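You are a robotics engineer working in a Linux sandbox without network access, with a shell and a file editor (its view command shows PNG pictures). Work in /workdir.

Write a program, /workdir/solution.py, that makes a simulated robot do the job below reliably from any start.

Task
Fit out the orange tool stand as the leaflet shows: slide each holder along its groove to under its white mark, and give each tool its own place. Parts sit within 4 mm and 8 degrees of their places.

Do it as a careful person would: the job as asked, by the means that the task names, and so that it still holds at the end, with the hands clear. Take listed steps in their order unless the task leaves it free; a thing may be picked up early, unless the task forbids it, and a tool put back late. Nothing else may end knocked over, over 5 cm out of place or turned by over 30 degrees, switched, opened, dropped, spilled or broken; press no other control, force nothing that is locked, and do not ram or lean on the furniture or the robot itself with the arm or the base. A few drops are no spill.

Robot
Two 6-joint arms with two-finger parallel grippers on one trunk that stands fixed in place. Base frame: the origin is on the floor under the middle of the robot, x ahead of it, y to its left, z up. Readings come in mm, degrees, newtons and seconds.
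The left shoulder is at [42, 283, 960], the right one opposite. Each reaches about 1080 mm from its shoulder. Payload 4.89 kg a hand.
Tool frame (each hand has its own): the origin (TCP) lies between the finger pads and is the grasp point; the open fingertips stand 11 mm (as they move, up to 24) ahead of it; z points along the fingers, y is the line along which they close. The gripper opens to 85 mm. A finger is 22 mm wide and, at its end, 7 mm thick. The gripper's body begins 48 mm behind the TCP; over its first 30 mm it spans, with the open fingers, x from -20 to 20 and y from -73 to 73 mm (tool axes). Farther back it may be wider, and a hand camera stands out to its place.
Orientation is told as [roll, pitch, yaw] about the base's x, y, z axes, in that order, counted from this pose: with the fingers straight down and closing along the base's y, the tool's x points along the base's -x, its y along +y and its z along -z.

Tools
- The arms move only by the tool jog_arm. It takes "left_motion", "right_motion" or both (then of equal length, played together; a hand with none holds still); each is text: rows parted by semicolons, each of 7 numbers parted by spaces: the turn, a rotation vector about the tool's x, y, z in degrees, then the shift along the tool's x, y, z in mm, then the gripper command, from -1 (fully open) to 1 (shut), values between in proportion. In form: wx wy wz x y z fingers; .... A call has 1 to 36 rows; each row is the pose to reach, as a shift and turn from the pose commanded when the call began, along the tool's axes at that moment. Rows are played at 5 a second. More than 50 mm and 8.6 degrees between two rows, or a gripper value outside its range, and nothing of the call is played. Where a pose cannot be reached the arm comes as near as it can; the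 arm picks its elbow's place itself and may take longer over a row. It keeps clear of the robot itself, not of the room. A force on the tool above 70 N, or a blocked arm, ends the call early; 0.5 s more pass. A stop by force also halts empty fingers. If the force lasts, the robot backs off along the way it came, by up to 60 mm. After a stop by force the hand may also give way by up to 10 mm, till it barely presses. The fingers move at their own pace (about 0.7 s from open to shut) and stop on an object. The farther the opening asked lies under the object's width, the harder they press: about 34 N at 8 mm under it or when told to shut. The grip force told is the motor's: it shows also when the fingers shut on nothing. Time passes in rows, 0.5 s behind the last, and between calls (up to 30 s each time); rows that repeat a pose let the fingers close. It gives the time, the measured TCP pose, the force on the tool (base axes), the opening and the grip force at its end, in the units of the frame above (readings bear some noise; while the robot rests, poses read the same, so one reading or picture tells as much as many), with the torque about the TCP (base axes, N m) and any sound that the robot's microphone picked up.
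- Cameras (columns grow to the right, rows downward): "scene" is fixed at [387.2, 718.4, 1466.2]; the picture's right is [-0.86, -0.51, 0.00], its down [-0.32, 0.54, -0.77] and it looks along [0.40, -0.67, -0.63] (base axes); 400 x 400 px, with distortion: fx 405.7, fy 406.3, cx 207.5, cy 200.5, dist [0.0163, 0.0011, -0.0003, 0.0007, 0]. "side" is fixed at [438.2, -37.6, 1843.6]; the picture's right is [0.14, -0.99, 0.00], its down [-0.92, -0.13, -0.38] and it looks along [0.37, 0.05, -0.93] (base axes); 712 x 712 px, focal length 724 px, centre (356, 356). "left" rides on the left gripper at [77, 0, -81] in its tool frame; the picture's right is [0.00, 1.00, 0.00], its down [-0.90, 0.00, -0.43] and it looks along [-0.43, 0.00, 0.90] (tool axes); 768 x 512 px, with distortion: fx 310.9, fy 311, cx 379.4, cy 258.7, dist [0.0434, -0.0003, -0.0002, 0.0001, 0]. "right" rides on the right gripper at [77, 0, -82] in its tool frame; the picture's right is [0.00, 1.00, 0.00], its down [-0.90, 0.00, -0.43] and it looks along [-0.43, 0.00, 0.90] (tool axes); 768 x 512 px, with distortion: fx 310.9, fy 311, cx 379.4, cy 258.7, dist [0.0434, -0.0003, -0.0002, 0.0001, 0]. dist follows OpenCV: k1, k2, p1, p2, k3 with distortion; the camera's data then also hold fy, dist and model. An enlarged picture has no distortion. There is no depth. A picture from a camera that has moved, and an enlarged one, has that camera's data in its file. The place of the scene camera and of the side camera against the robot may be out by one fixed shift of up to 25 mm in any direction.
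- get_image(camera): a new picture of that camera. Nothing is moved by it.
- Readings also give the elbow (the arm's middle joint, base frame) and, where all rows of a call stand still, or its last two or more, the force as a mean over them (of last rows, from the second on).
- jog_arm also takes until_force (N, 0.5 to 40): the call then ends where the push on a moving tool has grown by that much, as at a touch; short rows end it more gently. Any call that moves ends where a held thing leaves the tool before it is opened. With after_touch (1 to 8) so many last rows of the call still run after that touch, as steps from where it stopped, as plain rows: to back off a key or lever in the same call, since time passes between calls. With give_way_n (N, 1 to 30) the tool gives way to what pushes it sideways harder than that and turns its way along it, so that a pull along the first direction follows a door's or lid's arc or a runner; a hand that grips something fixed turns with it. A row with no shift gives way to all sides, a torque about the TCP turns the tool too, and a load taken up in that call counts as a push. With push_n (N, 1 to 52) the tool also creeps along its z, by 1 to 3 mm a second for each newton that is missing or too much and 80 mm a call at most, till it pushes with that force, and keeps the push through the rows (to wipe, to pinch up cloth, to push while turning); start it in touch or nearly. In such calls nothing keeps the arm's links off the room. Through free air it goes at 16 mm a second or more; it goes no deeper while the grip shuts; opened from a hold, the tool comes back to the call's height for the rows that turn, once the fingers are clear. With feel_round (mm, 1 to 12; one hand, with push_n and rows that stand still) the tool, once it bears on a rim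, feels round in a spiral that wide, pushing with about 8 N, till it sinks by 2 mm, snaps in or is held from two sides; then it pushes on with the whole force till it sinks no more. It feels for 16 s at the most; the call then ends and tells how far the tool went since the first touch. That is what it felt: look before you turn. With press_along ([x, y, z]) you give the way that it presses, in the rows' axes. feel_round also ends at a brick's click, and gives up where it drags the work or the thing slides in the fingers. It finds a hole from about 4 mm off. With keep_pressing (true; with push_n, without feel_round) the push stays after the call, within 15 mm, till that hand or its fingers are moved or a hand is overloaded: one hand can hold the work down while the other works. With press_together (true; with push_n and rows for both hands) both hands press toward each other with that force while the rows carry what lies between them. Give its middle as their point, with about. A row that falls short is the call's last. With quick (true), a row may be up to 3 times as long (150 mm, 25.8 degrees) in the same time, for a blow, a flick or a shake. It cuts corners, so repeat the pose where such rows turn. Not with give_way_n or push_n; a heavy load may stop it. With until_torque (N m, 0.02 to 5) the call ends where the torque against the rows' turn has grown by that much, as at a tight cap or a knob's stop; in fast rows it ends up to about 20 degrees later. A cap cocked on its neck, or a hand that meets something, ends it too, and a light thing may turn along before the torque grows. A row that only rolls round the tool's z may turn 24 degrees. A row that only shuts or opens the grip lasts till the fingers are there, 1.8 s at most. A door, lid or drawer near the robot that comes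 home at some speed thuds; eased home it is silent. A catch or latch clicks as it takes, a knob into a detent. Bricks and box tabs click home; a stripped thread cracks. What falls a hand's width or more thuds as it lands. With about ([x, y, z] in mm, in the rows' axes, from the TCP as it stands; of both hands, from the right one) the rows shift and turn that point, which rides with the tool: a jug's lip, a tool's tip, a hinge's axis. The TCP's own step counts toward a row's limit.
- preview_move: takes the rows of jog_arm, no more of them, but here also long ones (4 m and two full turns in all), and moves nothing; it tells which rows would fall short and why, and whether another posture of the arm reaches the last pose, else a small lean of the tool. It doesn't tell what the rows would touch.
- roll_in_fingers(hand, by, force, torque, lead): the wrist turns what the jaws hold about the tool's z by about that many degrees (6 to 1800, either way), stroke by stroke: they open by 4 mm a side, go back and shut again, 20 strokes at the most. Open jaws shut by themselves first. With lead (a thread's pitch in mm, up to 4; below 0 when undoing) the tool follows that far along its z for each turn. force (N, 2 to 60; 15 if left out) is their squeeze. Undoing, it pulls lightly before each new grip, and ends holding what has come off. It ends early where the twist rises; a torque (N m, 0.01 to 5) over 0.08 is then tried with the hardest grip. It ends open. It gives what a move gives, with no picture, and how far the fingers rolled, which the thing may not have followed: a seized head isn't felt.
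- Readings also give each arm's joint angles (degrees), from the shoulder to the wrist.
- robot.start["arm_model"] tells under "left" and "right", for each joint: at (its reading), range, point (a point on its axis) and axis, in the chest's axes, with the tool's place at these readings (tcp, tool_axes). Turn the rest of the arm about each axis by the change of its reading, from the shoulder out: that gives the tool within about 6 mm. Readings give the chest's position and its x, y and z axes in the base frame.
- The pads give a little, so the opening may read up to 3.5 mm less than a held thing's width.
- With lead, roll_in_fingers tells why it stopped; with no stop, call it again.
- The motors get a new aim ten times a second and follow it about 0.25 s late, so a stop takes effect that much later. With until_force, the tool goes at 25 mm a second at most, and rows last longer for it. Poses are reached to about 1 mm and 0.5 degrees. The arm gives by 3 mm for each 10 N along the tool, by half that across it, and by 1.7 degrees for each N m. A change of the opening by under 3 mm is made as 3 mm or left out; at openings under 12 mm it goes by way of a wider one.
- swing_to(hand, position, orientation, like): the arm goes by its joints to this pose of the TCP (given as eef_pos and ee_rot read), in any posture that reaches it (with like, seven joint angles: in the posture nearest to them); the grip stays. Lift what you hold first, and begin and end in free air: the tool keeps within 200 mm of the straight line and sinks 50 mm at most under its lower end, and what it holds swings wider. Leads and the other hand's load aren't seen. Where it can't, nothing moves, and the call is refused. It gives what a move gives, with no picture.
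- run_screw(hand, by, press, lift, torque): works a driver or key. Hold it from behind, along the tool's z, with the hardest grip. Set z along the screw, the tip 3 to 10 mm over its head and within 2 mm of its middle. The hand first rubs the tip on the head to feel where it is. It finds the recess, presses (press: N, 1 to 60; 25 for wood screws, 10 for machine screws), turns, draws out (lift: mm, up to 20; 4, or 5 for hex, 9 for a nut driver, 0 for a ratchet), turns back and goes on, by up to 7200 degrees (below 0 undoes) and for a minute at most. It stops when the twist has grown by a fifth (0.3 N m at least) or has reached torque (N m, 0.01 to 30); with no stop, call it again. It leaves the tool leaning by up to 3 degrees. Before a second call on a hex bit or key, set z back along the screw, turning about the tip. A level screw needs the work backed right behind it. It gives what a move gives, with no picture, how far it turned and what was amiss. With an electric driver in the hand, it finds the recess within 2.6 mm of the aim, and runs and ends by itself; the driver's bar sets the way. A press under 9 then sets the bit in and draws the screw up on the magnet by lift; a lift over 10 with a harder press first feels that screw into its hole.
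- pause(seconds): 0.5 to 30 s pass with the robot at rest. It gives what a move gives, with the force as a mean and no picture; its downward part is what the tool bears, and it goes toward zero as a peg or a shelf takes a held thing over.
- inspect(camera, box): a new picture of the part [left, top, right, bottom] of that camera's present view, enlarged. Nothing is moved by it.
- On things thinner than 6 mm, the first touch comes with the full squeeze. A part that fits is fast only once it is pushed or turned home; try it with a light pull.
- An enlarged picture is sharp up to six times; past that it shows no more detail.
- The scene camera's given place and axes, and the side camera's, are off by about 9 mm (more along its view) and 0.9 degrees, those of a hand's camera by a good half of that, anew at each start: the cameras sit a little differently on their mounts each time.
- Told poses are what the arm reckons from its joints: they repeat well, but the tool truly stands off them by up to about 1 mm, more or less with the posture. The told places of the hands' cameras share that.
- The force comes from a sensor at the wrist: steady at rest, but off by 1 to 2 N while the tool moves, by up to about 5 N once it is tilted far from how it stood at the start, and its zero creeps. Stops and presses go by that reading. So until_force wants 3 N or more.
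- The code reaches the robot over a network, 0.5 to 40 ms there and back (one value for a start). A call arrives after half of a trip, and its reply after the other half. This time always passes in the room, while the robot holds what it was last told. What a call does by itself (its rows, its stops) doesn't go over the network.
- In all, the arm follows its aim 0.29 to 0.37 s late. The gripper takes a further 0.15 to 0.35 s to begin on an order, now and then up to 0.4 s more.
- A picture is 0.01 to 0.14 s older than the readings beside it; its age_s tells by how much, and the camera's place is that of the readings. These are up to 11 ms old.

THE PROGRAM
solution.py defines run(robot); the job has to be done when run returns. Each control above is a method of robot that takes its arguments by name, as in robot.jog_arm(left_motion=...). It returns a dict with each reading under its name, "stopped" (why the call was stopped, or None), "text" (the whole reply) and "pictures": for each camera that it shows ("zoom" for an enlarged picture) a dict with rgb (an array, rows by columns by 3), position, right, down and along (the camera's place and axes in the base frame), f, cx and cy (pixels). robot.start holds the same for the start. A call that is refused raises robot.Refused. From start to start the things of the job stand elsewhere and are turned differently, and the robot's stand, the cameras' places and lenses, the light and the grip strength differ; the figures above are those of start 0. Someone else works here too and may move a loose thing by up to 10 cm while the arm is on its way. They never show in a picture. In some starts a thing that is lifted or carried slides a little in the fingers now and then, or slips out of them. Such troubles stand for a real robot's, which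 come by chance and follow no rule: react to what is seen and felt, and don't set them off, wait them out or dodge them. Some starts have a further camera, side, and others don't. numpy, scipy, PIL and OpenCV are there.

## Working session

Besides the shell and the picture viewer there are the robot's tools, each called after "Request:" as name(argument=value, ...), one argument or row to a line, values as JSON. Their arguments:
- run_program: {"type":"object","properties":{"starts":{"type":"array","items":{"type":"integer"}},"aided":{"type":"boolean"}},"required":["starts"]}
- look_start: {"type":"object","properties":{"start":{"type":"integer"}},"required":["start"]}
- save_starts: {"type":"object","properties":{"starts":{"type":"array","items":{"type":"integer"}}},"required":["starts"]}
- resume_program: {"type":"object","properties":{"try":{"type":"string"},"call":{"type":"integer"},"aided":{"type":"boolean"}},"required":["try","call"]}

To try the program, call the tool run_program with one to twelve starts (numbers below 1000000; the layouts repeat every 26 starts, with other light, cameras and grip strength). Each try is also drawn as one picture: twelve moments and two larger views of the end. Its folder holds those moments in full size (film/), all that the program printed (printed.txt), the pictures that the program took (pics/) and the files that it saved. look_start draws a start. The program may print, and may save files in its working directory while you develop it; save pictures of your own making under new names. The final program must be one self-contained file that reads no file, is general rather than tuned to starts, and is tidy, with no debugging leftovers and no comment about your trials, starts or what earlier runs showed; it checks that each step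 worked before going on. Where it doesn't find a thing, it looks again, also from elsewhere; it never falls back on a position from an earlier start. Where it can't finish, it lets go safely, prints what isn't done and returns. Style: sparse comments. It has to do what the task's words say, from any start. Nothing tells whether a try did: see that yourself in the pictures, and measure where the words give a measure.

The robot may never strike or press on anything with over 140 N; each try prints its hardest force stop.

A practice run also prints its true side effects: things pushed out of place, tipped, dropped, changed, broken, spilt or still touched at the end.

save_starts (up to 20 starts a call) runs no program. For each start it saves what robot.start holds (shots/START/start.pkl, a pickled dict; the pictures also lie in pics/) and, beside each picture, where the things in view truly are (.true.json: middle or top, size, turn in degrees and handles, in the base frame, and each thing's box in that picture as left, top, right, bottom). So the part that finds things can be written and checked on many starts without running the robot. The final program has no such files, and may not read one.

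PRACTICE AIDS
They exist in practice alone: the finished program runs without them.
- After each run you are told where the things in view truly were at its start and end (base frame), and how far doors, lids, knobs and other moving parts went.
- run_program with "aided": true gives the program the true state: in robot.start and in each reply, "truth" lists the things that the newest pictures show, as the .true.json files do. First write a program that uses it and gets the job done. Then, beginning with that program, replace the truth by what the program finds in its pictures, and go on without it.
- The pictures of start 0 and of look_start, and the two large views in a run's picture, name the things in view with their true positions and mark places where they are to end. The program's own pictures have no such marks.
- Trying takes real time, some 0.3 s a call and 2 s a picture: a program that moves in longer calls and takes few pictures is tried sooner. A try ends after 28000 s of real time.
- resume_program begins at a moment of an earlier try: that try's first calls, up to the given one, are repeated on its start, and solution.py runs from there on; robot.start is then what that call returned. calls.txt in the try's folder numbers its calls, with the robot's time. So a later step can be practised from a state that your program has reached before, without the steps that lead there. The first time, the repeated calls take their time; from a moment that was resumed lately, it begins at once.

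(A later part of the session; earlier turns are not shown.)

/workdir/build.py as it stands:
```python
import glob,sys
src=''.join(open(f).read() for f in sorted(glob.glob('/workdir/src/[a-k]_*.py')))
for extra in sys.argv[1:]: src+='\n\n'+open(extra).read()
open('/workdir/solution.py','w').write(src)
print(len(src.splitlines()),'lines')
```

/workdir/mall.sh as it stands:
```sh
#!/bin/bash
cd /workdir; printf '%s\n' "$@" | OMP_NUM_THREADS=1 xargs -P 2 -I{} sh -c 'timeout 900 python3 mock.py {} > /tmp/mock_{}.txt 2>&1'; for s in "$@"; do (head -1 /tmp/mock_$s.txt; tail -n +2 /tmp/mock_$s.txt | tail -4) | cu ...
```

```bash
cd /workdir && (./mall.sh 0 9 13 18 20 25 > /tmp/mall_out.txt 2>&1 &) ; cat mock.py su.py dev_log.py
```

```text
exec(open('/workdir/lib.py').read())
class Mock:
    def __init__(self,s=0):
        self.start=pickle.load(open(f'/workdir/shots/{s}/start.pkl','rb')); self.r={k:v for k,v in self.start.items() if k!='pictures'}; self.width={h:0 for h in HANDS}; self.rows=0; self.calls=0; self.bad=[]
        self.T={h:pose(Rotation.from_euler('xyz',self.r[h+'_ee_rot'],degrees=True).as_matrix(),self.r[h+'_eef_pos'])@FINGERS_DOWN for h in HANDS}
    def jog_arm(self,**k):
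        h='left' if 'left_motion' in k else 'right'; rows=np.array([list(map(float,r.split())) for r in k[h+'_motion'].split(';')]); self.rows+=len(rows)+2.5; self.calls+=1
        P=self.T[h]@twists(rows[:,:6]); prev=self.T[h]
        for T in P:
            d,a=apart(prev,T); prev=T
            if d>50 or a>8.6: raise RuntimeError(f'row too long {d} {a}')
        q=joints(h,P,np.sign(self.r[h+'_joint angles'][5]))
        if np.isnan(q).any():
            global LEAST_BEND; LEAST_BEND-=1; q=joints(h,P,np.sign(self.r[h+'_joint angles'][5])); LEAST_BEND+=1
        if np.isnan(q).any(): self.bad.append('unreachable')
        T=self.T[h]=P[-1]; r=self.r
        r[h+'_eef_pos']=T[:3,3]; r[h+'_ee_rot']=Rotation.from_matrix((T@inv(FINGERS_DOWN))[:3,:3]).as_euler('xyz',degrees=True)
        if not np.isnan(q[-1,0]): r[h+'_joint angles']=np.insert(q[-1],2,0)
        o=42.5*(1-rows[-1,6]); r[h+'_opening']=max(o,self.width[h]-1.5); r['stopped']=None
        return r
    class Refused(Exception): pass
    def swing_to(self,hand,position,orientation,like):
        r=self.r; self.calls+=1; self.rows+=10; self.swings=getattr(self,'swings',0)+1
        r[hand+'_eef_pos'],r[hand+'_ee_rot'],r[hand+'_joint angles']=position,orientation,like; self.T[hand]=tool_poses(hand,np.delete(like,2))[0]; r['stopped']=None; return r
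def layout(s):
    P={}; pegs=['inner peg','outer peg']
    for n,T in true_poses(s):
        if n=='peg':
            if any(apart(P[k],T)[0]<5 for k in P if 'peg' in k): continue
            n=pegs.pop(0)
        P[n]=T
    return true_stand(s),P
class Sim(Fitter):
    def survey(self):
        for b in self.fixed.values(): b.T=self.B
        for n,p in self.parts.items(): p.T=self.P.get(n)
        self.choose_rests()
    def confirm(self,*a): pass
    def sight_load(self,arm,v): arm.load.T=arm.T@arm.hold
    def sight_board(self,v,near): return self.board.T
    def sight_holder(self,v,h,near): return h.T
    def check(self,step):
        if isinstance(step,Hang): step.part.move(self.board.T@hung(step.part.name,(inv(self.board.T)@step.part.T)[1,3]))
    def seek(self,p): raise Trouble(f'no {p.name}')
    def grasp(self,p):
        self.robot.width[p.arm.hand]=p.width; self.out.append(f'{"H" if p.arm.other.load else p.part.name.split()[0]}:{p.arm.hand[0]}{p.cost:.0f}{"f" if p.arm.q[4]<0 else ""}'); super().grasp(p)
    def let_go(self,arm,*a):
        self.robot.width[arm.hand]=0; super().let_go(arm,*a)
        if arm.q[4]<0: self.out.append('f')
    def set_down(self,arm,*a):
        p=arm.load; super().set_down(arm,*a); self.out.append(f'>{apply(inv(self.B),p.middle)[:2].astype(int)}')
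    def recover(self,t): self.out.append('?'+str(t)[4:40]+'?'); super().recover(t)
    def push(self,*a):
        super().push(*a); self.out.append('push')
Arm.look=lambda *a,**k: None
Arm.feel=lambda self,d: self.line(shift(45*d)@self.aim)
def _lower(self,shop,arm):
    tool=self.sight(shop,arm); arm.reach(tool(shift(0,0,self.depth+6)@self.place)); arm.line(tool(self.place),5)
Lower.deliver=_lower
def simulate(B,P,tag):
    global print
    r=Mock(tag if isinstance(tag,int) else 0); w=Sim(r); w.robot=r; w.B,w.P,w.out=B,P,[]; t=time.time(); _p=print
    print=lambda *a: w.out.append('!!'+str(a[0]).split('because')[-1]) if 'is not up' not in a[0] else None
    try: w.fit_out()
    except Trouble as e: w.out.append('CRASH '+str(e))
    finally:
        print=_p; print(tag,f'{time.time()-t:.0f}s sim{r.rows/5:.0f} calls{r.calls}',' '.join(w.out),set(r.bad) or '', 'LEFT',[n for n,p in w.parts.items() if not p.placed],flush=True)
    return w
if __name__=='__main__':
    for s in map(int,sys.argv[1:]): simulate(*layout(s),s)
exec(open('/workdir/mock.py').read().split("if __"+"name__")[0])
def setup(s):
    B,P=layout(s); r=Mock(s); w=Sim(r); w.robot=r; w.B,w.P,w.out=B,P,[]; w.survey(); return w
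def restore(run,n):
    s=shot(run,n); r=Mock(int(run.split('start')[1])%26); w=Sim(r); w.robot=r; w.B,w.P,w.out=s['board'],{k:T for k,(T,_) in s['parts'].items()},[]; w.survey()
    for k,(_,p) in s['parts'].items(): w.parts[k].placed=p
    arm=w.left if s['hand']=='left' else w.right
    for a in w.arms:
        a.q=s['q'] if a is arm else a.rest; a.T=a.aim=r.T[a.hand]=tool_poses(a.hand,a.q)[0]; r.r[a.hand+'_joint angles']=np.insert(a.q,2,0)
    arm.opening=arm.asked=s['opening']
    if s['load']: arm.load,arm.hold=w.parts[s['load']],s['hold']; arm.asked-=11; r.width[arm.hand]=s['opening']+1.5
    return w,arm,s
import time as _time, pickle as _pickle, traceback as _tb
np.set_printoptions(precision=2, suppress=True, linewidth=200)
_LOG = open('log.txt', 'w', buffering=1)
_S = dict(t=0, calls=0, pics=0, shop=None)
def log(*a): print(f"[{_S['calls']} t{_S['t']:.0f} c{_time.process_time():.0f}]", *a, file=_LOG)
def six(T): return np.r_[np.degrees(rotvec(T)), T[:3, 3]]
class _Robot:
    def __init__(self, r): self.r, self.start, self.Refused = r, r.start, r.Refused
    def __getattr__(self, n):
        def call(**k):
            rep = getattr(self.r, n)(**k); _S['calls'] += 1; _S['t'] = rep.get('t', _S['t'])
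            if n == 'jog_arm' and (rep['stopped'] or 'until_force' in k):
                h = 'left' if 'left_motion' in k else 'right'
                log('   jog', h[0], k.get('until_force'), 'F', np.array(rep[h + '_contact_force']), 'op', rep[h + '_opening'], str(rep['stopped'])[:70])
            if n == 'swing_to': log('   swing', np.array(k['like']), np.array(rep[k['hand'] + '_joint angles']) - k['like'], rep['stopped'])
            if n == 'jog_arm' and rep.get('sound'): log('   sound', rep['sound'])
            return rep
        return call
def _wrap(cls, name, before=None, after=None):
    f = getattr(cls, name) if cls else globals()[name]
    def g(*a, **k):
        keep = before(*a, **k) if before else None
        try: r = f(*a, **k)
        except Trouble as e:
            log('  !', name, e); raise
        if after: after(keep, r, *a, **k)
        return r
    if cls: setattr(cls, name, g)
    else: globals()[name] = g
def _save(keep, v, arm, *a, **k):
    _S['pics'] += 1; w = _S['shop']
    _pickle.dump(dict(png=cv2.imencode('.png', v.rgb)[1], f=v.f, c=v.centre, balls=v.balls, hand=arm.hand, mount=v.mount.copy(), T=arm.T, q=arm.q, opening=arm.opening,
        load=arm.load and arm.load.name, hold=arm.hold, board=w.board.T, parts={n: (p.T, p.placed) for n, p in w.parts.items()}), open(f"v{_S['pics']:03d}.pkl", 'wb'))
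    log('   look', _S['pics'], arm.hand[0])
_wrap(Arm, 'look', None, _save)
_S['fits'] = []
_wrap(Fit, '__init__', None, lambda k, r, fit, *a, **kw: _S.__setitem__('fits', _S['fits'][-40:] + [fit]))
def _ag(n=1): return ' '.join(f'{f.agreement:.2f}/{f.seen:.0f}' for f in _S['fits'][-n:])
def _st(T): return six(inv(_S['shop'].board.T) @ T)
_wrap(Workshop, 'survey', None, lambda k, r, w: log('survey', six(w.board.T), six(w.left.mount), six(w.right.mount), '\n' + '\n'.join(f'     {n} {None if p.T is None else p.middle}' for n, p in w.parts.items())))
_wrap(Workshop, 'sight_load', lambda w, arm, v: (arm.hold, _S['fits'].clear()), lambda k, r, w, arm, v: log('  hold', six(arm.hold @ inv(k[0])), len(_S['fits']), f"{_S['fits'][0].agreement:.2f} best {max(f.agreement for f in _S['fits']):.2f}/{_S['fits'][0].seen:.0f}"))
_wrap(Workshop, 'sight_board', None, lambda k, r, w, v, near: log('  board', apply(r @ inv(w.board.T), near) - near, _ag()))
_wrap(Workshop, 'sight_holder', lambda *a: _S['fits'].clear(), lambda k, r, w, v, b, near: log('  holder', b.name, None if r is None else round((inv(w.board.T) @ b.T)[1, 3] - MARKS[b.name][0], 1), len(_S['fits']) - 1, f"{_S['fits'][1].agreement:.2f} best {max(f.agreement for f in _S['fits'][1:]):.2f}/{_S['fits'][1].seen:.0f}"))
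_wrap(Arm, 'feel', lambda arm, d: (arm.T, _S['t']), lambda k, r, arm, d: log('  feel', arm.T[:3, 3] - k[0][:3, 3], f"{_S['t'] - k[1]:.0f} s", arm.force))
_wrap(Hang, 'runs_true', None, lambda k, r, s, w, arm: log('  true', r, apply(inv(s.support.T) @ s.part.T, (0, 0, NECK)) - (0, s.mouth, s.groove), _st(s.part.T)[:3]))
_wrap(Fitter, 'let_go', lambda w, arm, *a: log('  let_go', arm.load.name, _st(arm.T @ arm.hold)[3:]))
_wrap(Workshop, 'confirm', lambda w, v, p: p.T, lambda k, r, w, v, p: log('  confirm', p.name, six(inv(k) @ p.T), f'{Fit([v], p.shape, p.T, freedoms(), w.bodies(p), (0.5,)).agreement:.2f}'))
_wrap(Workshop, 'seek', lambda w, p: log(' seek', p.name), lambda k, r, w, p: log(' found', p.name, p.middle, _st(p.T)))
_wrap(Search, 'find', None, lambda k, r, s, m, *a, **kw: log('   find', [n for n, p in _S['shop'].parts.items() if p.model is m][0], f'{r[0]:.2f}'))
_wrap(Fitter, 'take', lambda w, p: log(' take', p.part.name, p.arm.hand, f'cost {p.cost:.1f} w {p.width}', 'z', (p.part.T @ p.hand)[:3, 2], 'x', (p.part.T @ p.hand)[:3, 0]), lambda k, r, w, p: log('  held', p.arm.opening, p.arm.force))
_wrap(Fitter, 'set_down', lambda w, arm, *a: (arm.load, log(' set_down'))[0], lambda k, r, w, arm, *a: log('  put', k.name, k.middle, _st(k.T)))
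_wrap(Fitter, 'bring', lambda w, arm, s: log(' bring'), lambda k, r, w, arm, s: log('  at z', arm.T[:3, 2], 'x', arm.T[:3, 0]))
_wrap(Fitter, 'push', lambda w, p, pt, way, o: (p.T, log(' push', p.name, way))[0], lambda k, r, w, p, *a: log('  pushed', p.T[:3, 3] - k[:3, 3]))
_wrap(Fitter, 'check', None, lambda k, r, w, s: log(' check', s.part.name, s.error(), np.array(s.part.off(s.goal)), _ag()))
_wrap(Fitter, 'do', lambda w, s: log('DO', s.part.name))
_wrap(Fitter, '__init__', None, lambda k, r, w, robot: _S.__setitem__('shop', w))
_run = run
def run(robot):
    try: _run(_Robot(robot))
    except Exception:
        log(_tb.format_exc()); raise
    finally: log('end')
_wrap(None, 'handover', None, lambda k, r, w, g, p: log(' handover', g.hand, r[0], f'cost {r[1].cost:.1f}', r[1].hand[:3, 3], r[1].hand[:3, 2], r[1].start, r[2]))
_wrap(Fitter, 'grasp', None, lambda k, r, w, p: log('  grasped', p.arm.hand, p.arm.opening, p.arm.force))
```

```bash
cd /workdir && sleep 200; cat /tmp/mall_out.txt; for s in 0 9 13 18 20 25; do head -c 700 /tmp/mock_$s.txt; echo; done
```

```text
0 60s sim513 calls251 cork:r1 >[ 105 -394] outer:r3 >[   2 -398] pocket:r3 cork:r2 walnut:l2 push gold:l2 black:l5 silver:l4 beech:l1 >[-175  353] beech:l2 push blue:l2 green:l4 red:l4 inner:r5 outer:r4 tape:r2 disc:r2 push  LEFT []

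9 74s sim518 calls245 cork:r1 >[  22 -396] pocket:r3 cork:r2 walnut:l3 push gold:l2 black:l5 silver:l14 >[-216  382] silver:l4 beech:l4 push blue:l5 green:l3 red:l3 inner:r5 outer:r4 tape:r2 disc:r2 push  LEFT []

13 43s sim505 calls251 cork:r1 >[-218 -340] pocket:r3 >[  59 -387] pocket:r3 cork:r2 walnut:l3 push gold:l3 black:l5 silver:l4 beech:l1 H:r15 f push blue:l2 green:l4 red:l5 inner:r5 outer:r5 tape:r2 disc:r4 push  LEFT []

18 93s sim537 calls256 cork:r1 >[-218 -217] pocket:l5 cork:l2 walnut:l1 H:r36 H:l15 f push gold:l2 black:l7 silver:l4 beech:l1 H:r34 H:l12 blue:l2 green:l4 red:l4 inner:l4 outer:l4 tape:l2 disc:l2 push  LEFT []

20 74s sim491 calls243 cork:r1 >[-216 -246] pocket:r18 >[  64 -384] pocket:r3 cork:r2 walnut:l2 push gold:l2 black:l5 silver:l4 beech:l2 push blue:l2 green:l4 red:l3 inner:l5 outer:l4 tape:l2 disc:r3 push  LEFT []
```

```bash
cd /workdir && sleep 45; cat /tmp/mall_out.txt | tail -3; python3 build.py dev_log.py; cp -r src src_bak_025
```

```text
18 93s sim537 calls256 cork:r1 >[-218 -217] pocket:l5 cork:l2 walnut:l1 H:r36 H:l15 f push gold:l2 black:l7 silver:l4 beech:l1 H:r34 H:l12 blue:l2 green:l4 red:l4 inner:l4 outer:l4 tape:l2 disc:l2 push  LEFT []
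20 74s sim491 calls243 cork:r1 >[-216 -246] pocket:r18 >[  64 -384] pocket:r3 cork:r2 walnut:l2 push gold:l2 black:l5 silver:l4 beech:l2 push blue:l2 green:l4 red:l3 inner:l5 outer:l4 tape:l2 disc:r3 push  LEFT []
25 83s sim559 calls273 cork:l1 >[-220 -209] pocket:l3 cork:l2 walnut:r2 H:l37 H:r16 f gold:r8 >[-198 -227] gold:r2 black:r5 silver:r4 beech:r5 H:l37 H:r15 push red:r3 green:r4 blue:r4 inner:r4 outer:r4 tape:r4 disc:r2 push  LEFT []
2238 lines
```

Request:
run_program(
  starts=[9,20,25],
)

```text
start 9: the program ran to its end; ended at 972 s after 478 calls; force stops 0; side effects: none; picture: runs/025_start9/film.png
truly, at the start (base frame, mm): beech tool rack middle [756.0, 267.0, 766.0], turned 78.0 degrees; walnut centre rack middle [690.0, 393.0, 766.0], turned 166.0 degrees; slatwall peg middle [799.0, -20.0, 763.0], turned -109.0 degrees; slatwall peg middle [763.0, -128.0, 763.0], turned -113.0 degrees; black slatwall pocket middle [653.0, -225.0, 766.0], turned 163.0 degrees; red bradawl middle [713.0, 51.0, 751.0], turned -90.0 degrees; green scriber middle [703.0, 154.0, 751.0], turned -84.0 degrees; blue file middle [702.0, 99.0, 751.0], turned -91.0 degrees; silver cone centre middle [954.0, 86.0, 780.0], turned -6.0 degrees; black cup centre middle [689.0, 267.0, 779.0], turned -77.0 degrees; gold ring centre middle [953.0, 407.0, 777.0], turned 65.0 degrees; small sanding disc middle [783.0, -365.0, 795.0], turned -90.0 degrees; yellow tape roll middle [665.0, -360.0, 752.0], turned -43.0 degrees; small cork block middle [850.0, -296.0, 754.0], turned 28.0 degrees
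truly, at the end (base frame, mm): beech tool rack middle [859.0, 160.0, 933.0], turned -90.0 degrees; walnut centre rack middle [859.0, 39.0, 855.0], turned -90.0 degrees; slatwall peg middle [850.0, -178.0, 933.0], turned -90.0 degrees; slatwall peg middle [850.0, -74.0, 933.0], turned -90.0 degrees; black slatwall pocket middle [859.0, -125.0, 777.0], turned -90.0 degrees; red bradawl middle [848.0, 198.0, 936.0], turned 89.0 degrees; green scriber middle [850.0, 161.0, 929.0], turned 89.0 degrees; blue file middle [850.0, 123.0, 924.0], turned 100.0 degrees; silver cone centre middle [850.0, 77.0, 857.0], turned 120.0 degrees; black cup centre middle [850.0, 39.0, 857.0], turned 113.0 degrees; gold ring centre middle [849.0, 1.0, 855.0], turned 107.0 degrees; small sanding disc middle [866.0, -74.0, 916.0], turned -97.0 degrees; yellow tape roll middle [859.0, -177.0, 903.0], turned 89.0 degrees; small cork block middle [858.0, -125.0, 789.0], turned -90.0 degrees
Not done: the walnut rack, because the walnut rack is 29 mm and 0 degrees off its place.

start 20: the program ran to its end; ended at 1027 s after 496 calls; force stops 0; side effects: none; picture: runs/025_start20/film.png
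truly, at the start (base frame, mm): beech tool rack middle [753.0, 380.0, 766.0], turned -89.0 degrees; walnut centre rack middle [673.0, 418.0, 766.0], turned -99.0 degrees; slatwall peg middle [661.0, 31.0, 763.0], turned -102.0 degrees; slatwall peg middle [715.0, -98.0, 763.0], turned -69.0 degrees; black slatwall pocket middle [936.0, -81.0, 766.0], turned 77.0 degrees; red bradawl middle [708.0, 98.0, 751.0], turned -88.0 degrees; green scriber middle [699.0, 225.0, 751.0], turned -86.0 degrees; blue file middle [696.0, 156.0, 751.0], turned -95.0 degrees; silver cone centre middle [899.0, 455.0, 780.0], turned -80.0 degrees; black cup centre middle [782.0, 281.0, 779.0], turned -111.0 degrees; gold ring centre middle [724.0, 288.0, 777.0], turned 19.0 degrees; small sanding disc middle [783.0, -315.0, 795.0], turned -90.0 degrees; yellow tape roll middle [678.0, -319.0, 752.0], turned -109.0 degrees; small cork block middle [897.0, -276.0, 754.0], turned 2.0 degrees
truly, at the end (base frame, mm): beech tool rack middle [859.0, 210.0, 933.0], turned -90.0 degrees; walnut centre rack middle [859.0, 85.0, 855.0], turned -90.0 degrees; slatwall peg middle [850.0, -25.0, 933.0], turned -90.0 degrees; slatwall peg middle [850.0, -128.0, 933.0], turned -90.0 degrees; black slatwall pocket middle [859.0, -77.0, 777.0], turned -90.0 degrees; red bradawl middle [850.0, 249.0, 936.0], turned 90.0 degrees; green scriber middle [850.0, 210.0, 929.0], turned 90.0 degrees; blue file middle [851.0, 172.0, 924.0], turned 151.0 degrees; silver cone centre middle [849.0, 122.0, 857.0], turned -122.0 degrees; black cup centre middle [850.0, 85.0, 857.0], turned -177.0 degrees; gold ring centre middle [851.0, 47.0, 855.0], turned 11.0 degrees; small sanding disc middle [866.0,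 -26.0, 916.0], turned 96.0 degrees; yellow tape roll middle [859.0, -130.0, 902.0], turned -90.0 degrees; small cork block middle [856.0, -77.0, 789.0], turned -89.0 degrees

start 25: the program ran to its end; ended at 1024 s after 463 calls; force stops 0; side effects: none; picture: runs/025_start25/film.png
truly, at the start (base frame, mm): beech tool rack middle [942.0, -536.0, 766.0], turned 29.0 degrees; walnut centre rack middle [927.0, -343.0, 766.0], turned 98.0 degrees; slatwall peg middle [632.0, -254.0, 763.0], turned 176.0 degrees; slatwall peg middle [543.0, -302.0, 763.0], turned -152.0 degrees; black slatwall pocket middle [282.0, -261.0, 766.0], turned 163.0 degrees; red bradawl middle [685.0, -388.0, 751.0], turned -180.0 degrees; green scriber middle [825.0, -365.0, 751.0], turned -168.0 degrees; blue file middle [749.0, -332.0, 751.0], turned 180.0 degrees; silver cone centre middle [1101.0, -250.0, 780.0], turned 164.0 degrees; black cup centre middle [925.0, -251.0, 779.0], turned -37.0 degrees; gold ring centre middle [1056.0, -593.0, 777.0], turned 140.0 degrees; small sanding disc middle [285.0, -383.0, 795.0], turned -180.0 degrees; yellow tape roll middle [413.0, -590.0, 752.0], turned 99.0 degrees; small cork block middle [374.0, -254.0, 754.0], turned -95.0 degrees; leaflet middle [648.0, -774.0, 1003.0], turned -180.0 degrees
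truly, at the end (base frame, mm): beech tool rack middle [810.0, -458.0, 933.0], turned -180.0 degrees; walnut centre rack middle [684.0, -458.0, 855.0], turned -180.0 degrees; slatwall peg middle [576.0, -450.0, 933.0], turned -180.0 degrees; slatwall peg middle [472.0, -450.0, 933.0], turned -180.0 degrees; black slatwall pocket middle [525.0, -459.0, 777.0], turned -180.0 degrees; red bradawl middle [848.0, -450.0, 936.0], turned 61.0 degrees; green scriber middle [809.0, -449.0, 929.0], turned 60.0 degrees; blue file middle [771.0, -451.0, 924.0], turned 60.0 degrees; silver cone centre middle [722.0, -450.0, 857.0], turned 34.0 degrees; black cup centre middle [685.0, -450.0, 857.0], turned -106.0 degrees; gold ring centre middle [646.0, -450.0, 855.0], turned 53.0 degrees; small sanding disc middle [575.0, -465.0, 916.0], turned -179.0 degrees; yellow tape roll middle [473.0, -458.0, 902.0], turned -178.0 degrees; small cork block middle [526.0, -455.0, 789.0], turned 0.0 degrees; leaflet middle [649.0, -778.0, 1003.0], turned 179.0 degrees
```

```bash
cd /workdir; for s in 9 20 25; do echo == $s; grep "DO \|  ! \|handover\|swing\| take \|seek\|found\|push\|end" runs/025_start$s/log.txt | cut -c1-150; done
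```

```text
== 9
[35 t84 c43] DO pocket
[35 t84 c47]  take cork block right cost 0.6 w 66 z [-0. -0. -1.] x [ 0.88  0.48 -0.  ]
[54 t153 c51]  take pocket right cost 3.0 w 62.0 z [-0.15 -0.48 -0.87] x [ 0.26  0.83 -0.5 ]
[77 t195 c52] DO cork block
[77 t195 c52]  take cork block right cost 1.6 w 50 z [ 0.69 -0.13 -0.71] x [ 0.69 -0.13  0.71]
[99 t234 c54] DO walnut rack
[99 t234 c56]  take walnut rack left cost 3.3 w 44.0 z [-0.49  0.12 -0.87] x [ 0.84 -0.21 -0.5 ]
[125 t292 c57]  push walnut rack [   0.15 -175.69   -0.01]
[133 t315 c58]   pushed [   0.15 -175.38   -0.01]
[135 t317 c67] DO gold centre
[135 t317 c69]  take gold centre left cost 1.6 w 24.8 z [ 0.46  0.19 -0.87] x [-0.8  -0.33 -0.5 ]
[155 t362 c70] DO black centre
[155 t362 c71]  take black centre left cost 4.5 w 21.8 z [ 0.66  0.25 -0.71] x [0.66 0.25 0.71]
[178 t407 c72] DO silver centre
[178 t407 c80]  take silver centre left cost 12.4 w 24.0 z [ 0.01 -0.82 -0.58] x [-0.15  0.57 -0.81]
[196 t467 c94]  take silver centre left cost 3.6 w 24.0 z [ 0.57  0.41 -0.71] x [-0.57 -0.41 -0.71]
[216 t506 c96] DO beech rack
[216 t506 c98]  take beech rack left cost 4.0 w 44.0 z [ 0.05  0.25 -0.97] x [0.2  0.94 0.26]
[240 t553 c99]  push beech rack [  0.03 -37.73  -0.  ]
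[247 t570 c100]   pushed [  0.03 -37.22  -0.  ]
[249 t574 c102] DO blue tool
[249 t574 c103]  take blue tool left cost 5.4 w 24.6 z [-0. -0. -1.] x [ 1.   -0.01 -0.  ]
[270 t615 c104] DO green tool
[270 t615 c104]  take green tool left cost 3.6 w 24.6 z [-0. -0. -1.] x [ 0.99  0.1  -0.  ]
[292 t657 c106] DO red tool
[292 t657 c106]  take red tool left cost 3.3 w 24.6 z [-0. -0. -1.] x [ 1. -0. -0.]
[314 t699 c107] DO inner peg
[314 t699 c108]  take inner peg right cost 5.0 w 13 z [ 0.32 -0.14 -0.94] x [-0.86  0.36 -0.35]
[338 t750 c109] DO outer peg
[338 t750 c109]  take outer peg right cost 4.8 w 13 z [ 0.33 -0.11 -0.94] x [-0.89  0.31 -0.35]
[361 t792 c111] DO tape
[361 t792 c113]  take tape right cost 2.3 w 76 z [ 0.22  0.14 -0.97] x [0.8  0.54 0.26]
[381 t833 c114] DO disc
[381 t833 c117]  take disc right cost 2.1 w 12 z [ 0.    0.96 -0.26] x [ 0.01 -0.26 -0.96]
[402 t874 c118]  push disc [30.41  0.03  0.77]
[408 t890 c120]   pushed [30.85  0.03  0.78]
[410 t892 c120] DO pocket
[412 t898 c120] DO cork block
[413 t898 c121] DO walnut rack
[415 t902 c121]  push walnut rack [  0.01 -14.91  -0.  ]
[415 t902 c122]   pushed [0. 0. 0.]
[416 t902 c122]  push walnut rack [  0.01 -14.13  -0.  ]
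[416 t902 c122]   pushed [0. 0. 0.]
[417 t902 c122]  push walnut rack [  0.02 -18.05  -0.  ]
[417 t902 c123]   pushed [0. 0. 0.]
[418 t902 c123]  push walnut rack [  0.02 -20.5   -0.  ]
[418 t902 c123]   pushed [0. 0. 0.]
[419 t902 c123]   ! do the walnut rack is 22 mm and 0 degrees off its place
[419 t902 c123] DO walnut rack
[420 t902 c124]  push walnut rack [  0.02 -21.41  -0.  ]
[420 t902 c124]   pushed [0. 0. 0.]
[421 t902 c124]  push walnut rack [  0.02 -22.84  -0.  ]
[421 t902 c125]   pushed [0. 0. 0.]
[422 t902 c125]  push walnut rack [  0.02 -20.77  -0.  ]
[422 t902 c125]   pushed [0. 0. 0.]
[423 t902 c125]  push walnut rack [  0.02 -24.32  -0.  ]
[423 t902 c126]   pushed [0. 0. 0.]
[424 t902 c126]   ! do the walnut rack is 21 mm and 0 degrees off its place
[424 t902 c126] DO walnut rack
[425 t902 c126]  push walnut rack [  0.02 -21.77  -0.  ]
[425 t902 c127]   pushed [0. 0. 0.]
[426 t902 c127]  push walnut rack [  0.02 -23.36  -0.  ]
[426 t902 c127]   pushed [0. 0. 0.]
[427 t902 c128]  push walnut rack [  0.02 -17.6   -0.  ]
[427 t902 c128]   pushed [0. 0. 0.]
[428 t902 c128]  push walnut rack [  0.02 -18.18  -0.  ]
[428 t902 c129]   pushed [0. 0. 0.]
[429 t902 c129]   ! do the walnut rack is 17 mm and 0 degrees off its place
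[429 t902 c129] DO walnut rack
[430 t902 c129]  push walnut rack [  0.02 -17.7   -0.  ]
[430 t902 c130]   pushed [0. 0. 0.]
[431 t902 c130]  push walnut rack [  0.02 -20.66  -0.  ]
[431 t902 c130]   pushed [0. 0. 0.]
[432 t902 c130]  push walnut rack [  0.02 -19.56  -0.  ]
[432 t902 c131]   pushed [0. 0. 0.]
[433 t902 c131]  push walnut rack [  0.02 -26.63  -0.  ]
[433 t902 c132]   pushed [0. 0. 0.]
[434 t902 c132]   ! do the walnut rack is 28 mm and 0 degrees off its place
[434 t902 c132] DO walnut rack
[435 t902 c132]  push walnut rack [  0.02 -28.1   -0.  ]
[435 t902 c132]   pushed [0. 0. 0.]
[436 t902 c132]  push walnut rack [  0.03 -30.87  -0.  ]
[436 t902 c133]   pushed [0. 0. 0.]
[437 t902 c133]  push walnut rack [  0.03 -31.51  -0.  ]
[437 t902 c134]   pushed [0. 0. 0.]
[438 t902 c134]  push walnut rack [  0.03 -31.12  -0.  ]
[438 t902 c134]   pushed [0. 0. 0.]
[439 t902 c134]   ! do the walnut rack is 26 mm and 0 degrees off its place
[439 t902 c134] DO walnut rack
[440 t902 c134]  push walnut rack [  0.02 -27.39  -0.  ]
[440 t902 c135]   pushed [0. 0. 0.]
[441 t902 c135]  push walnut rack [  0.03 -30.59  -0.  ]
[441 t902 c135]   pushed [0. 0. 0.]
[442 t902 c136]  push walnut rack [  0.02 -27.39  -0.  ]
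[442 t902 c136]   pushed [0. 0. 0.]
[443 t902 c136]  push walnut rack [  0.02 -26.04  -0.  ]
[443 t902 c137]   pushed [0. 0. 0.]
[444 t902 c137]   ! do the walnut rack is 29 mm and 0 degrees off its place
[444 t902 c137] DO gold centre
[445 t902 c137] DO black centre
[446 t902 c137] DO silver centre
[447 t902 c137] DO beech rack
[449 t920 c137]  push beech rack [ 0.   -2.02 -0.  ]
[457 t940 c138]   pushed [ 0.   -2.11 -0.  ]
[459 t941 c138] DO blue tool
[461 t946 c138] DO green tool
[462 t946 c138] DO red tool
[463 t946 c139] DO inner peg
[465 t949 c139] DO outer peg
[467 t951 c139] DO tape
[468 t951 c139]  push tape [2.31 0.   0.06]
[474 t963 c140]   pushed [2.26 0.   0.06]
[476 t965 c140] DO disc
[478 t972 c141] end
== 20
[41 t135 c44] DO pocket
[41 t135 c58]  take cork block right cost 0.5 w 50 z [-0. -0. -1.] x [ 0.04 -1.    0.  ]
[58 t187 c72]  take pocket right cost 17.8 w 2.4 z [ 0.06  0.6  -0.8 ] x [-0.46 -0.69 -0.56]
[74 t236 c78]  take pocket right cost 3.0 w 62.0 z [ 0.38  0.32 -0.87] x [-0.66 -0.56 -0.5 ]
[97 t282 c79] DO cork block
[97 t282 c80]  take cork block right cost 1.6 w 50 z [ 0.7  -0.12 -0.71] x [ 0.7  -0.12  0.71]
[124 t325 c81] DO walnut rack
[124 t325 c83]  take walnut rack left cost 2.0 w 44.0 z [-0.07 -0.49 -0.87] x [ 0.13  0.86 -0.5 ]
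[148 t373 c85]  push walnut rack [  -0.03 -175.6    -0.  ]
[156 t396 c85]   pushed [  -0.03 -175.1    -0.  ]
[158 t398 c93] DO gold centre
[158 t398 c95]  take gold centre left cost 1.6 w 24.8 z [ 0.5   0.07 -0.87] x [-0.86 -0.12 -0.5 ]
[178 t440 c96] DO black centre
[178 t440 c98]  take black centre left cost 4.5 w 21.8 z [ 0.66  0.25 -0.71] x [0.66 0.25 0.71]
[201 t484 c99] DO silver centre
[201 t484 c100]  take silver centre left cost 3.6 w 24.0 z [ 0.71 -0.03 -0.71] x [-0.71  0.03 -0.71]
[221 t523 c101] DO beech rack
[221 t523 c104]  take beech rack left cost 2.0 w 44.0 z [ 0.   -0.26 -0.97] x [ 0.01 -0.97  0.26]
[245 t568 c105]  push beech rack [ -0.01 -37.66  -0.  ]
[252 t585 c105]   pushed [ -0.01 -37.25  -0.  ]
[254 t589 c108] DO blue tool
[254 t589 c109]  take blue tool left cost 1.9 w 24.6 z [ 0.26 -0.02 -0.97] x [-0.96  0.09 -0.26]
[276 t632 c110] DO green tool
[276 t632 c110]  take green tool left cost 4.1 w 24.6 z [ 0.5   0.03 -0.87] x [-0.86 -0.06 -0.5 ]
[298 t672 c111] DO red tool
[298 t672 c111]  take red tool left cost 3.6 w 24.6 z [-0. -0. -1.] x [ 1.    0.03 -0.  ]
[341 t731 c113]   ! do the red tool does not go in
[348 t748 c114] DO red tool
[348 t748 c114]  take red tool left cost 4.7 w 24.6 z [-0.19 -0.46 -0.87] x [ 0.33  0.8  -0.5 ]
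[370 t788 c115] DO inner peg
[370 t788 c116]  take inner peg left cost 4.5 w 13 z [ 0.75 -0.16 -0.64] x [-0.62  0.13 -0.77]
[394 t839 c117] DO outer peg
[394 t839 c118]  take outer peg left cost 3.9 w 13 z [ 0.72  0.27 -0.64] x [0.6  0.22 0.77]
[418 t883 c119] DO tape
[418 t883 c121]  take tape left cost 2.5 w 76 z [-0.   -0.5  -0.87] x [-0.   -0.87  0.5 ]
[438 t924 c122] DO disc
[438 t924 c125]  take disc right cost 2.5 w 12 z [ 0.    0.83 -0.56] x [-0.    0.56  0.83]
[460 t971 c126]  push disc [30.22 -0.01  0.77]
[466 t985 c127]   pushed [30.38 -0.01  0.77]
[468 t987 c128] DO pocket
[470 t994 c128] DO cork block
[471 t994 c128] DO walnut rack
[473 t998 c128] DO gold centre
[474 t998 c128] DO black centre
[475 t998 c129] DO silver centre
[476 t998 c129] DO beech rack
[478 t1001 c129] DO blue tool
[479 t1001 c129] DO green tool
[480 t1001 c129] DO red tool
[481 t1001 c129] DO inner peg
[483 t1005 c129] DO outer peg
[485 t1006 c129] DO tape
[486 t1006 c130]  push tape [ 2.2  -0.    0.06]
[492 t1020 c131]   pushed [ 1.86 -0.    0.05]
[494 t1021 c131] DO disc
[496 t1027 c131] end
== 25
[30 t75 c37] DO pocket
[30 t75 c41]  take cork block left cost 0.5 w 50 z [-0. -0. -1.] x [-1.    0.09  0.  ]
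[47 t142 c44]  take pocket left cost 3.1 w 62.0 z [-0.14 -0.48 -0.87] x [ 0.24  0.83 -0.5 ]
[70 t187 c45] DO cork block
[70 t187 c47]  take cork block left cost 1.6 w 50 z [ 0.19 -0.46 -0.87] x [-0.34  0.8  -0.5 ]
[91 t223 c48] DO walnut rack
[91 t223 c51]  take walnut rack right cost 1.7 w 44.0 z [-0.  0. -1.] x [ 0.15 -0.99 -0.  ]
[102 t252 c55]  handover right [ -4.37  33.73  82.76  94.43 102.7   21.89] cost 35.8 [-23.6   59.78  18.92] [ 0.   -0.87 -0.5 ] [ 51.35  39.27  86.35 
[114 t280 c57]  handover left [ 47.46  63.04  71.82 231.52  72.14  57.35] cost 16.0 [-44.09 -33.09  13.85] [ 0.71  0.71 -0.  ] [-33.14   9.42  80.33  
[128 t311 c57]    swing [-15.42  25.93   0.    85.6   61.55 -16.   -40.74] [ 0.02 -0.03  0.    0.1  -0.25 -0.3  -0.16] None
[142 t344 c70] DO gold centre
[142 t344 c73]  take gold centre right cost 5.5 w 24.8 z [ 0.39  0.01 -0.92] x [ 0.92 -0.09  0.38]
[144 t368 c73]    swing [-10.25  56.59   0.    50.73  99.58  16.    88.82] [-0.05  0.01  0.   -0.03 -0.08 -0.1   0.08] None
[152 t383 c74]   ! grasp the fingers missed the gold centre
[152 t383 c74]   ! take the fingers missed the gold centre
[152 t383 c74]   ! do the fingers missed the gold centre
[152 t383 c74] DO gold centre
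[152 t383 c78]  take gold centre right cost 6.1 w 24.8 z [ 0.42  0.03 -0.91] x [-0.91  0.08 -0.41]
[169 t440 c100]  take gold centre right cost 1.6 w 24.8 z [-0.4   0.3  -0.87] x [ 0.69 -0.52 -0.5 ]
[190 t478 c102] DO black centre
[190 t478 c103]  take black centre right cost 4.5 w 21.8 z [ 0.3  -0.64 -0.71] x [ 0.3  -0.64  0.71]
[211 t517 c104] DO silver centre
[211 t517 c107]  take silver centre right cost 3.9 w 24.0 z [ 0.7  -0.06 -0.71] x [-0.7   0.06 -0.71]
[231 t558 c108] DO beech rack
[231 t558 c113]  take beech rack right cost 5.4 w 70.0 z [-0.03 -0.02 -1.  ] x [ 0.49 -0.87  0.  ]
[241 t583 c116]  handover right [-3.01 44.34 70.54 59.75 99.18 -9.9 ] cost 38.3 [-23.6   61.14  10.85] [ 0. -1.  0.] [ 29.9   64.07  93.1  245.65  40.
[254 t618 c120]  handover left [ 42.52  60.72  83.4  243.05  66.57 101.11] cost 15.5 [-38.68 -52.68  10.85] [ 0.71  0.71 -0.  ] [-27.1   16.2   77.73 
[268 t649 c120]    swing [-15.74  18.89   0.    96.83  75.46 -16.     4.22] [ 0.04  0.01  0.    0.17  0.54 -0.2   0.18] None
[282 t680 c123] DO red tool
[282 t680 c123]  take red tool right cost 2.3 w 24.6 z [ 0.   -0.5  -0.87] x [-0.    0.87 -0.5 ]
[284 t690 c123]    swing [ 6.43 34.48  0.   94.77 91.85 16.   25.44] [-0.03  0.02  0.    0.03 -0.45 -0.2  -0.54] None
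[305 t732 c125] DO green tool
[305 t732 c125]  take green tool right cost 4.2 w 24.6 z [ 0.11 -0.49 -0.87] x [ 0.19 -0.85  0.5 ]
[326 t770 c126] DO blue tool
[326 t770 c126]  take blue tool right cost 4.1 w 24.6 z [-0.   -0.5  -0.87] x [-0.   -0.87  0.5 ]
[348 t810 c127] DO inner peg
[348 t810 c128]  take inner peg right cost 3.4 w 13 z [-0.06 -0.77 -0.64] x [-0.05 -0.63  0.77]
[372 t861 c129] DO outer peg
[372 t861 c129]  take outer peg right cost 3.5 w 13 z [ 0.36 -0.68 -0.64] x [ 0.3  -0.56  0.77]
[395 t904 c130] DO tape
[395 t904 c132]  take tape right cost 3.2 w 76 z [-0.49  0.08 -0.87] x [-0.85  0.14  0.5 ]
[415 t948 c134] DO disc
[415 t948 c138]  take disc right cost 2.4 w 12 z [-0.42 -0.01 -0.91] x [-0.91 -0.    0.42]
[435 t987 c139]  push disc [  0.04 -29.94   0.76]
[441 t1001 c140]   pushed [  0.04 -29.84   0.76]
[443 t1002 c141] DO pocket
[445 t1008 c141] DO cork block
[446 t1008 c142] DO walnut rack
[448 t1012 c142] DO gold centre
[449 t1012 c142] DO black centre
[450 t1012 c142] DO silver centre
[451 t1012 c142] DO beech rack
[453 t1015 c142] DO red tool
[454 t1015 c142] DO green tool
[455 t1015 c143] DO blue tool
[456 t1015 c143] DO inner peg
[458 t1018 c143] DO outer peg
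[460 t1021 c143] DO tape
[461 t1021 c143] DO disc
[463 t1024 c143] end
```

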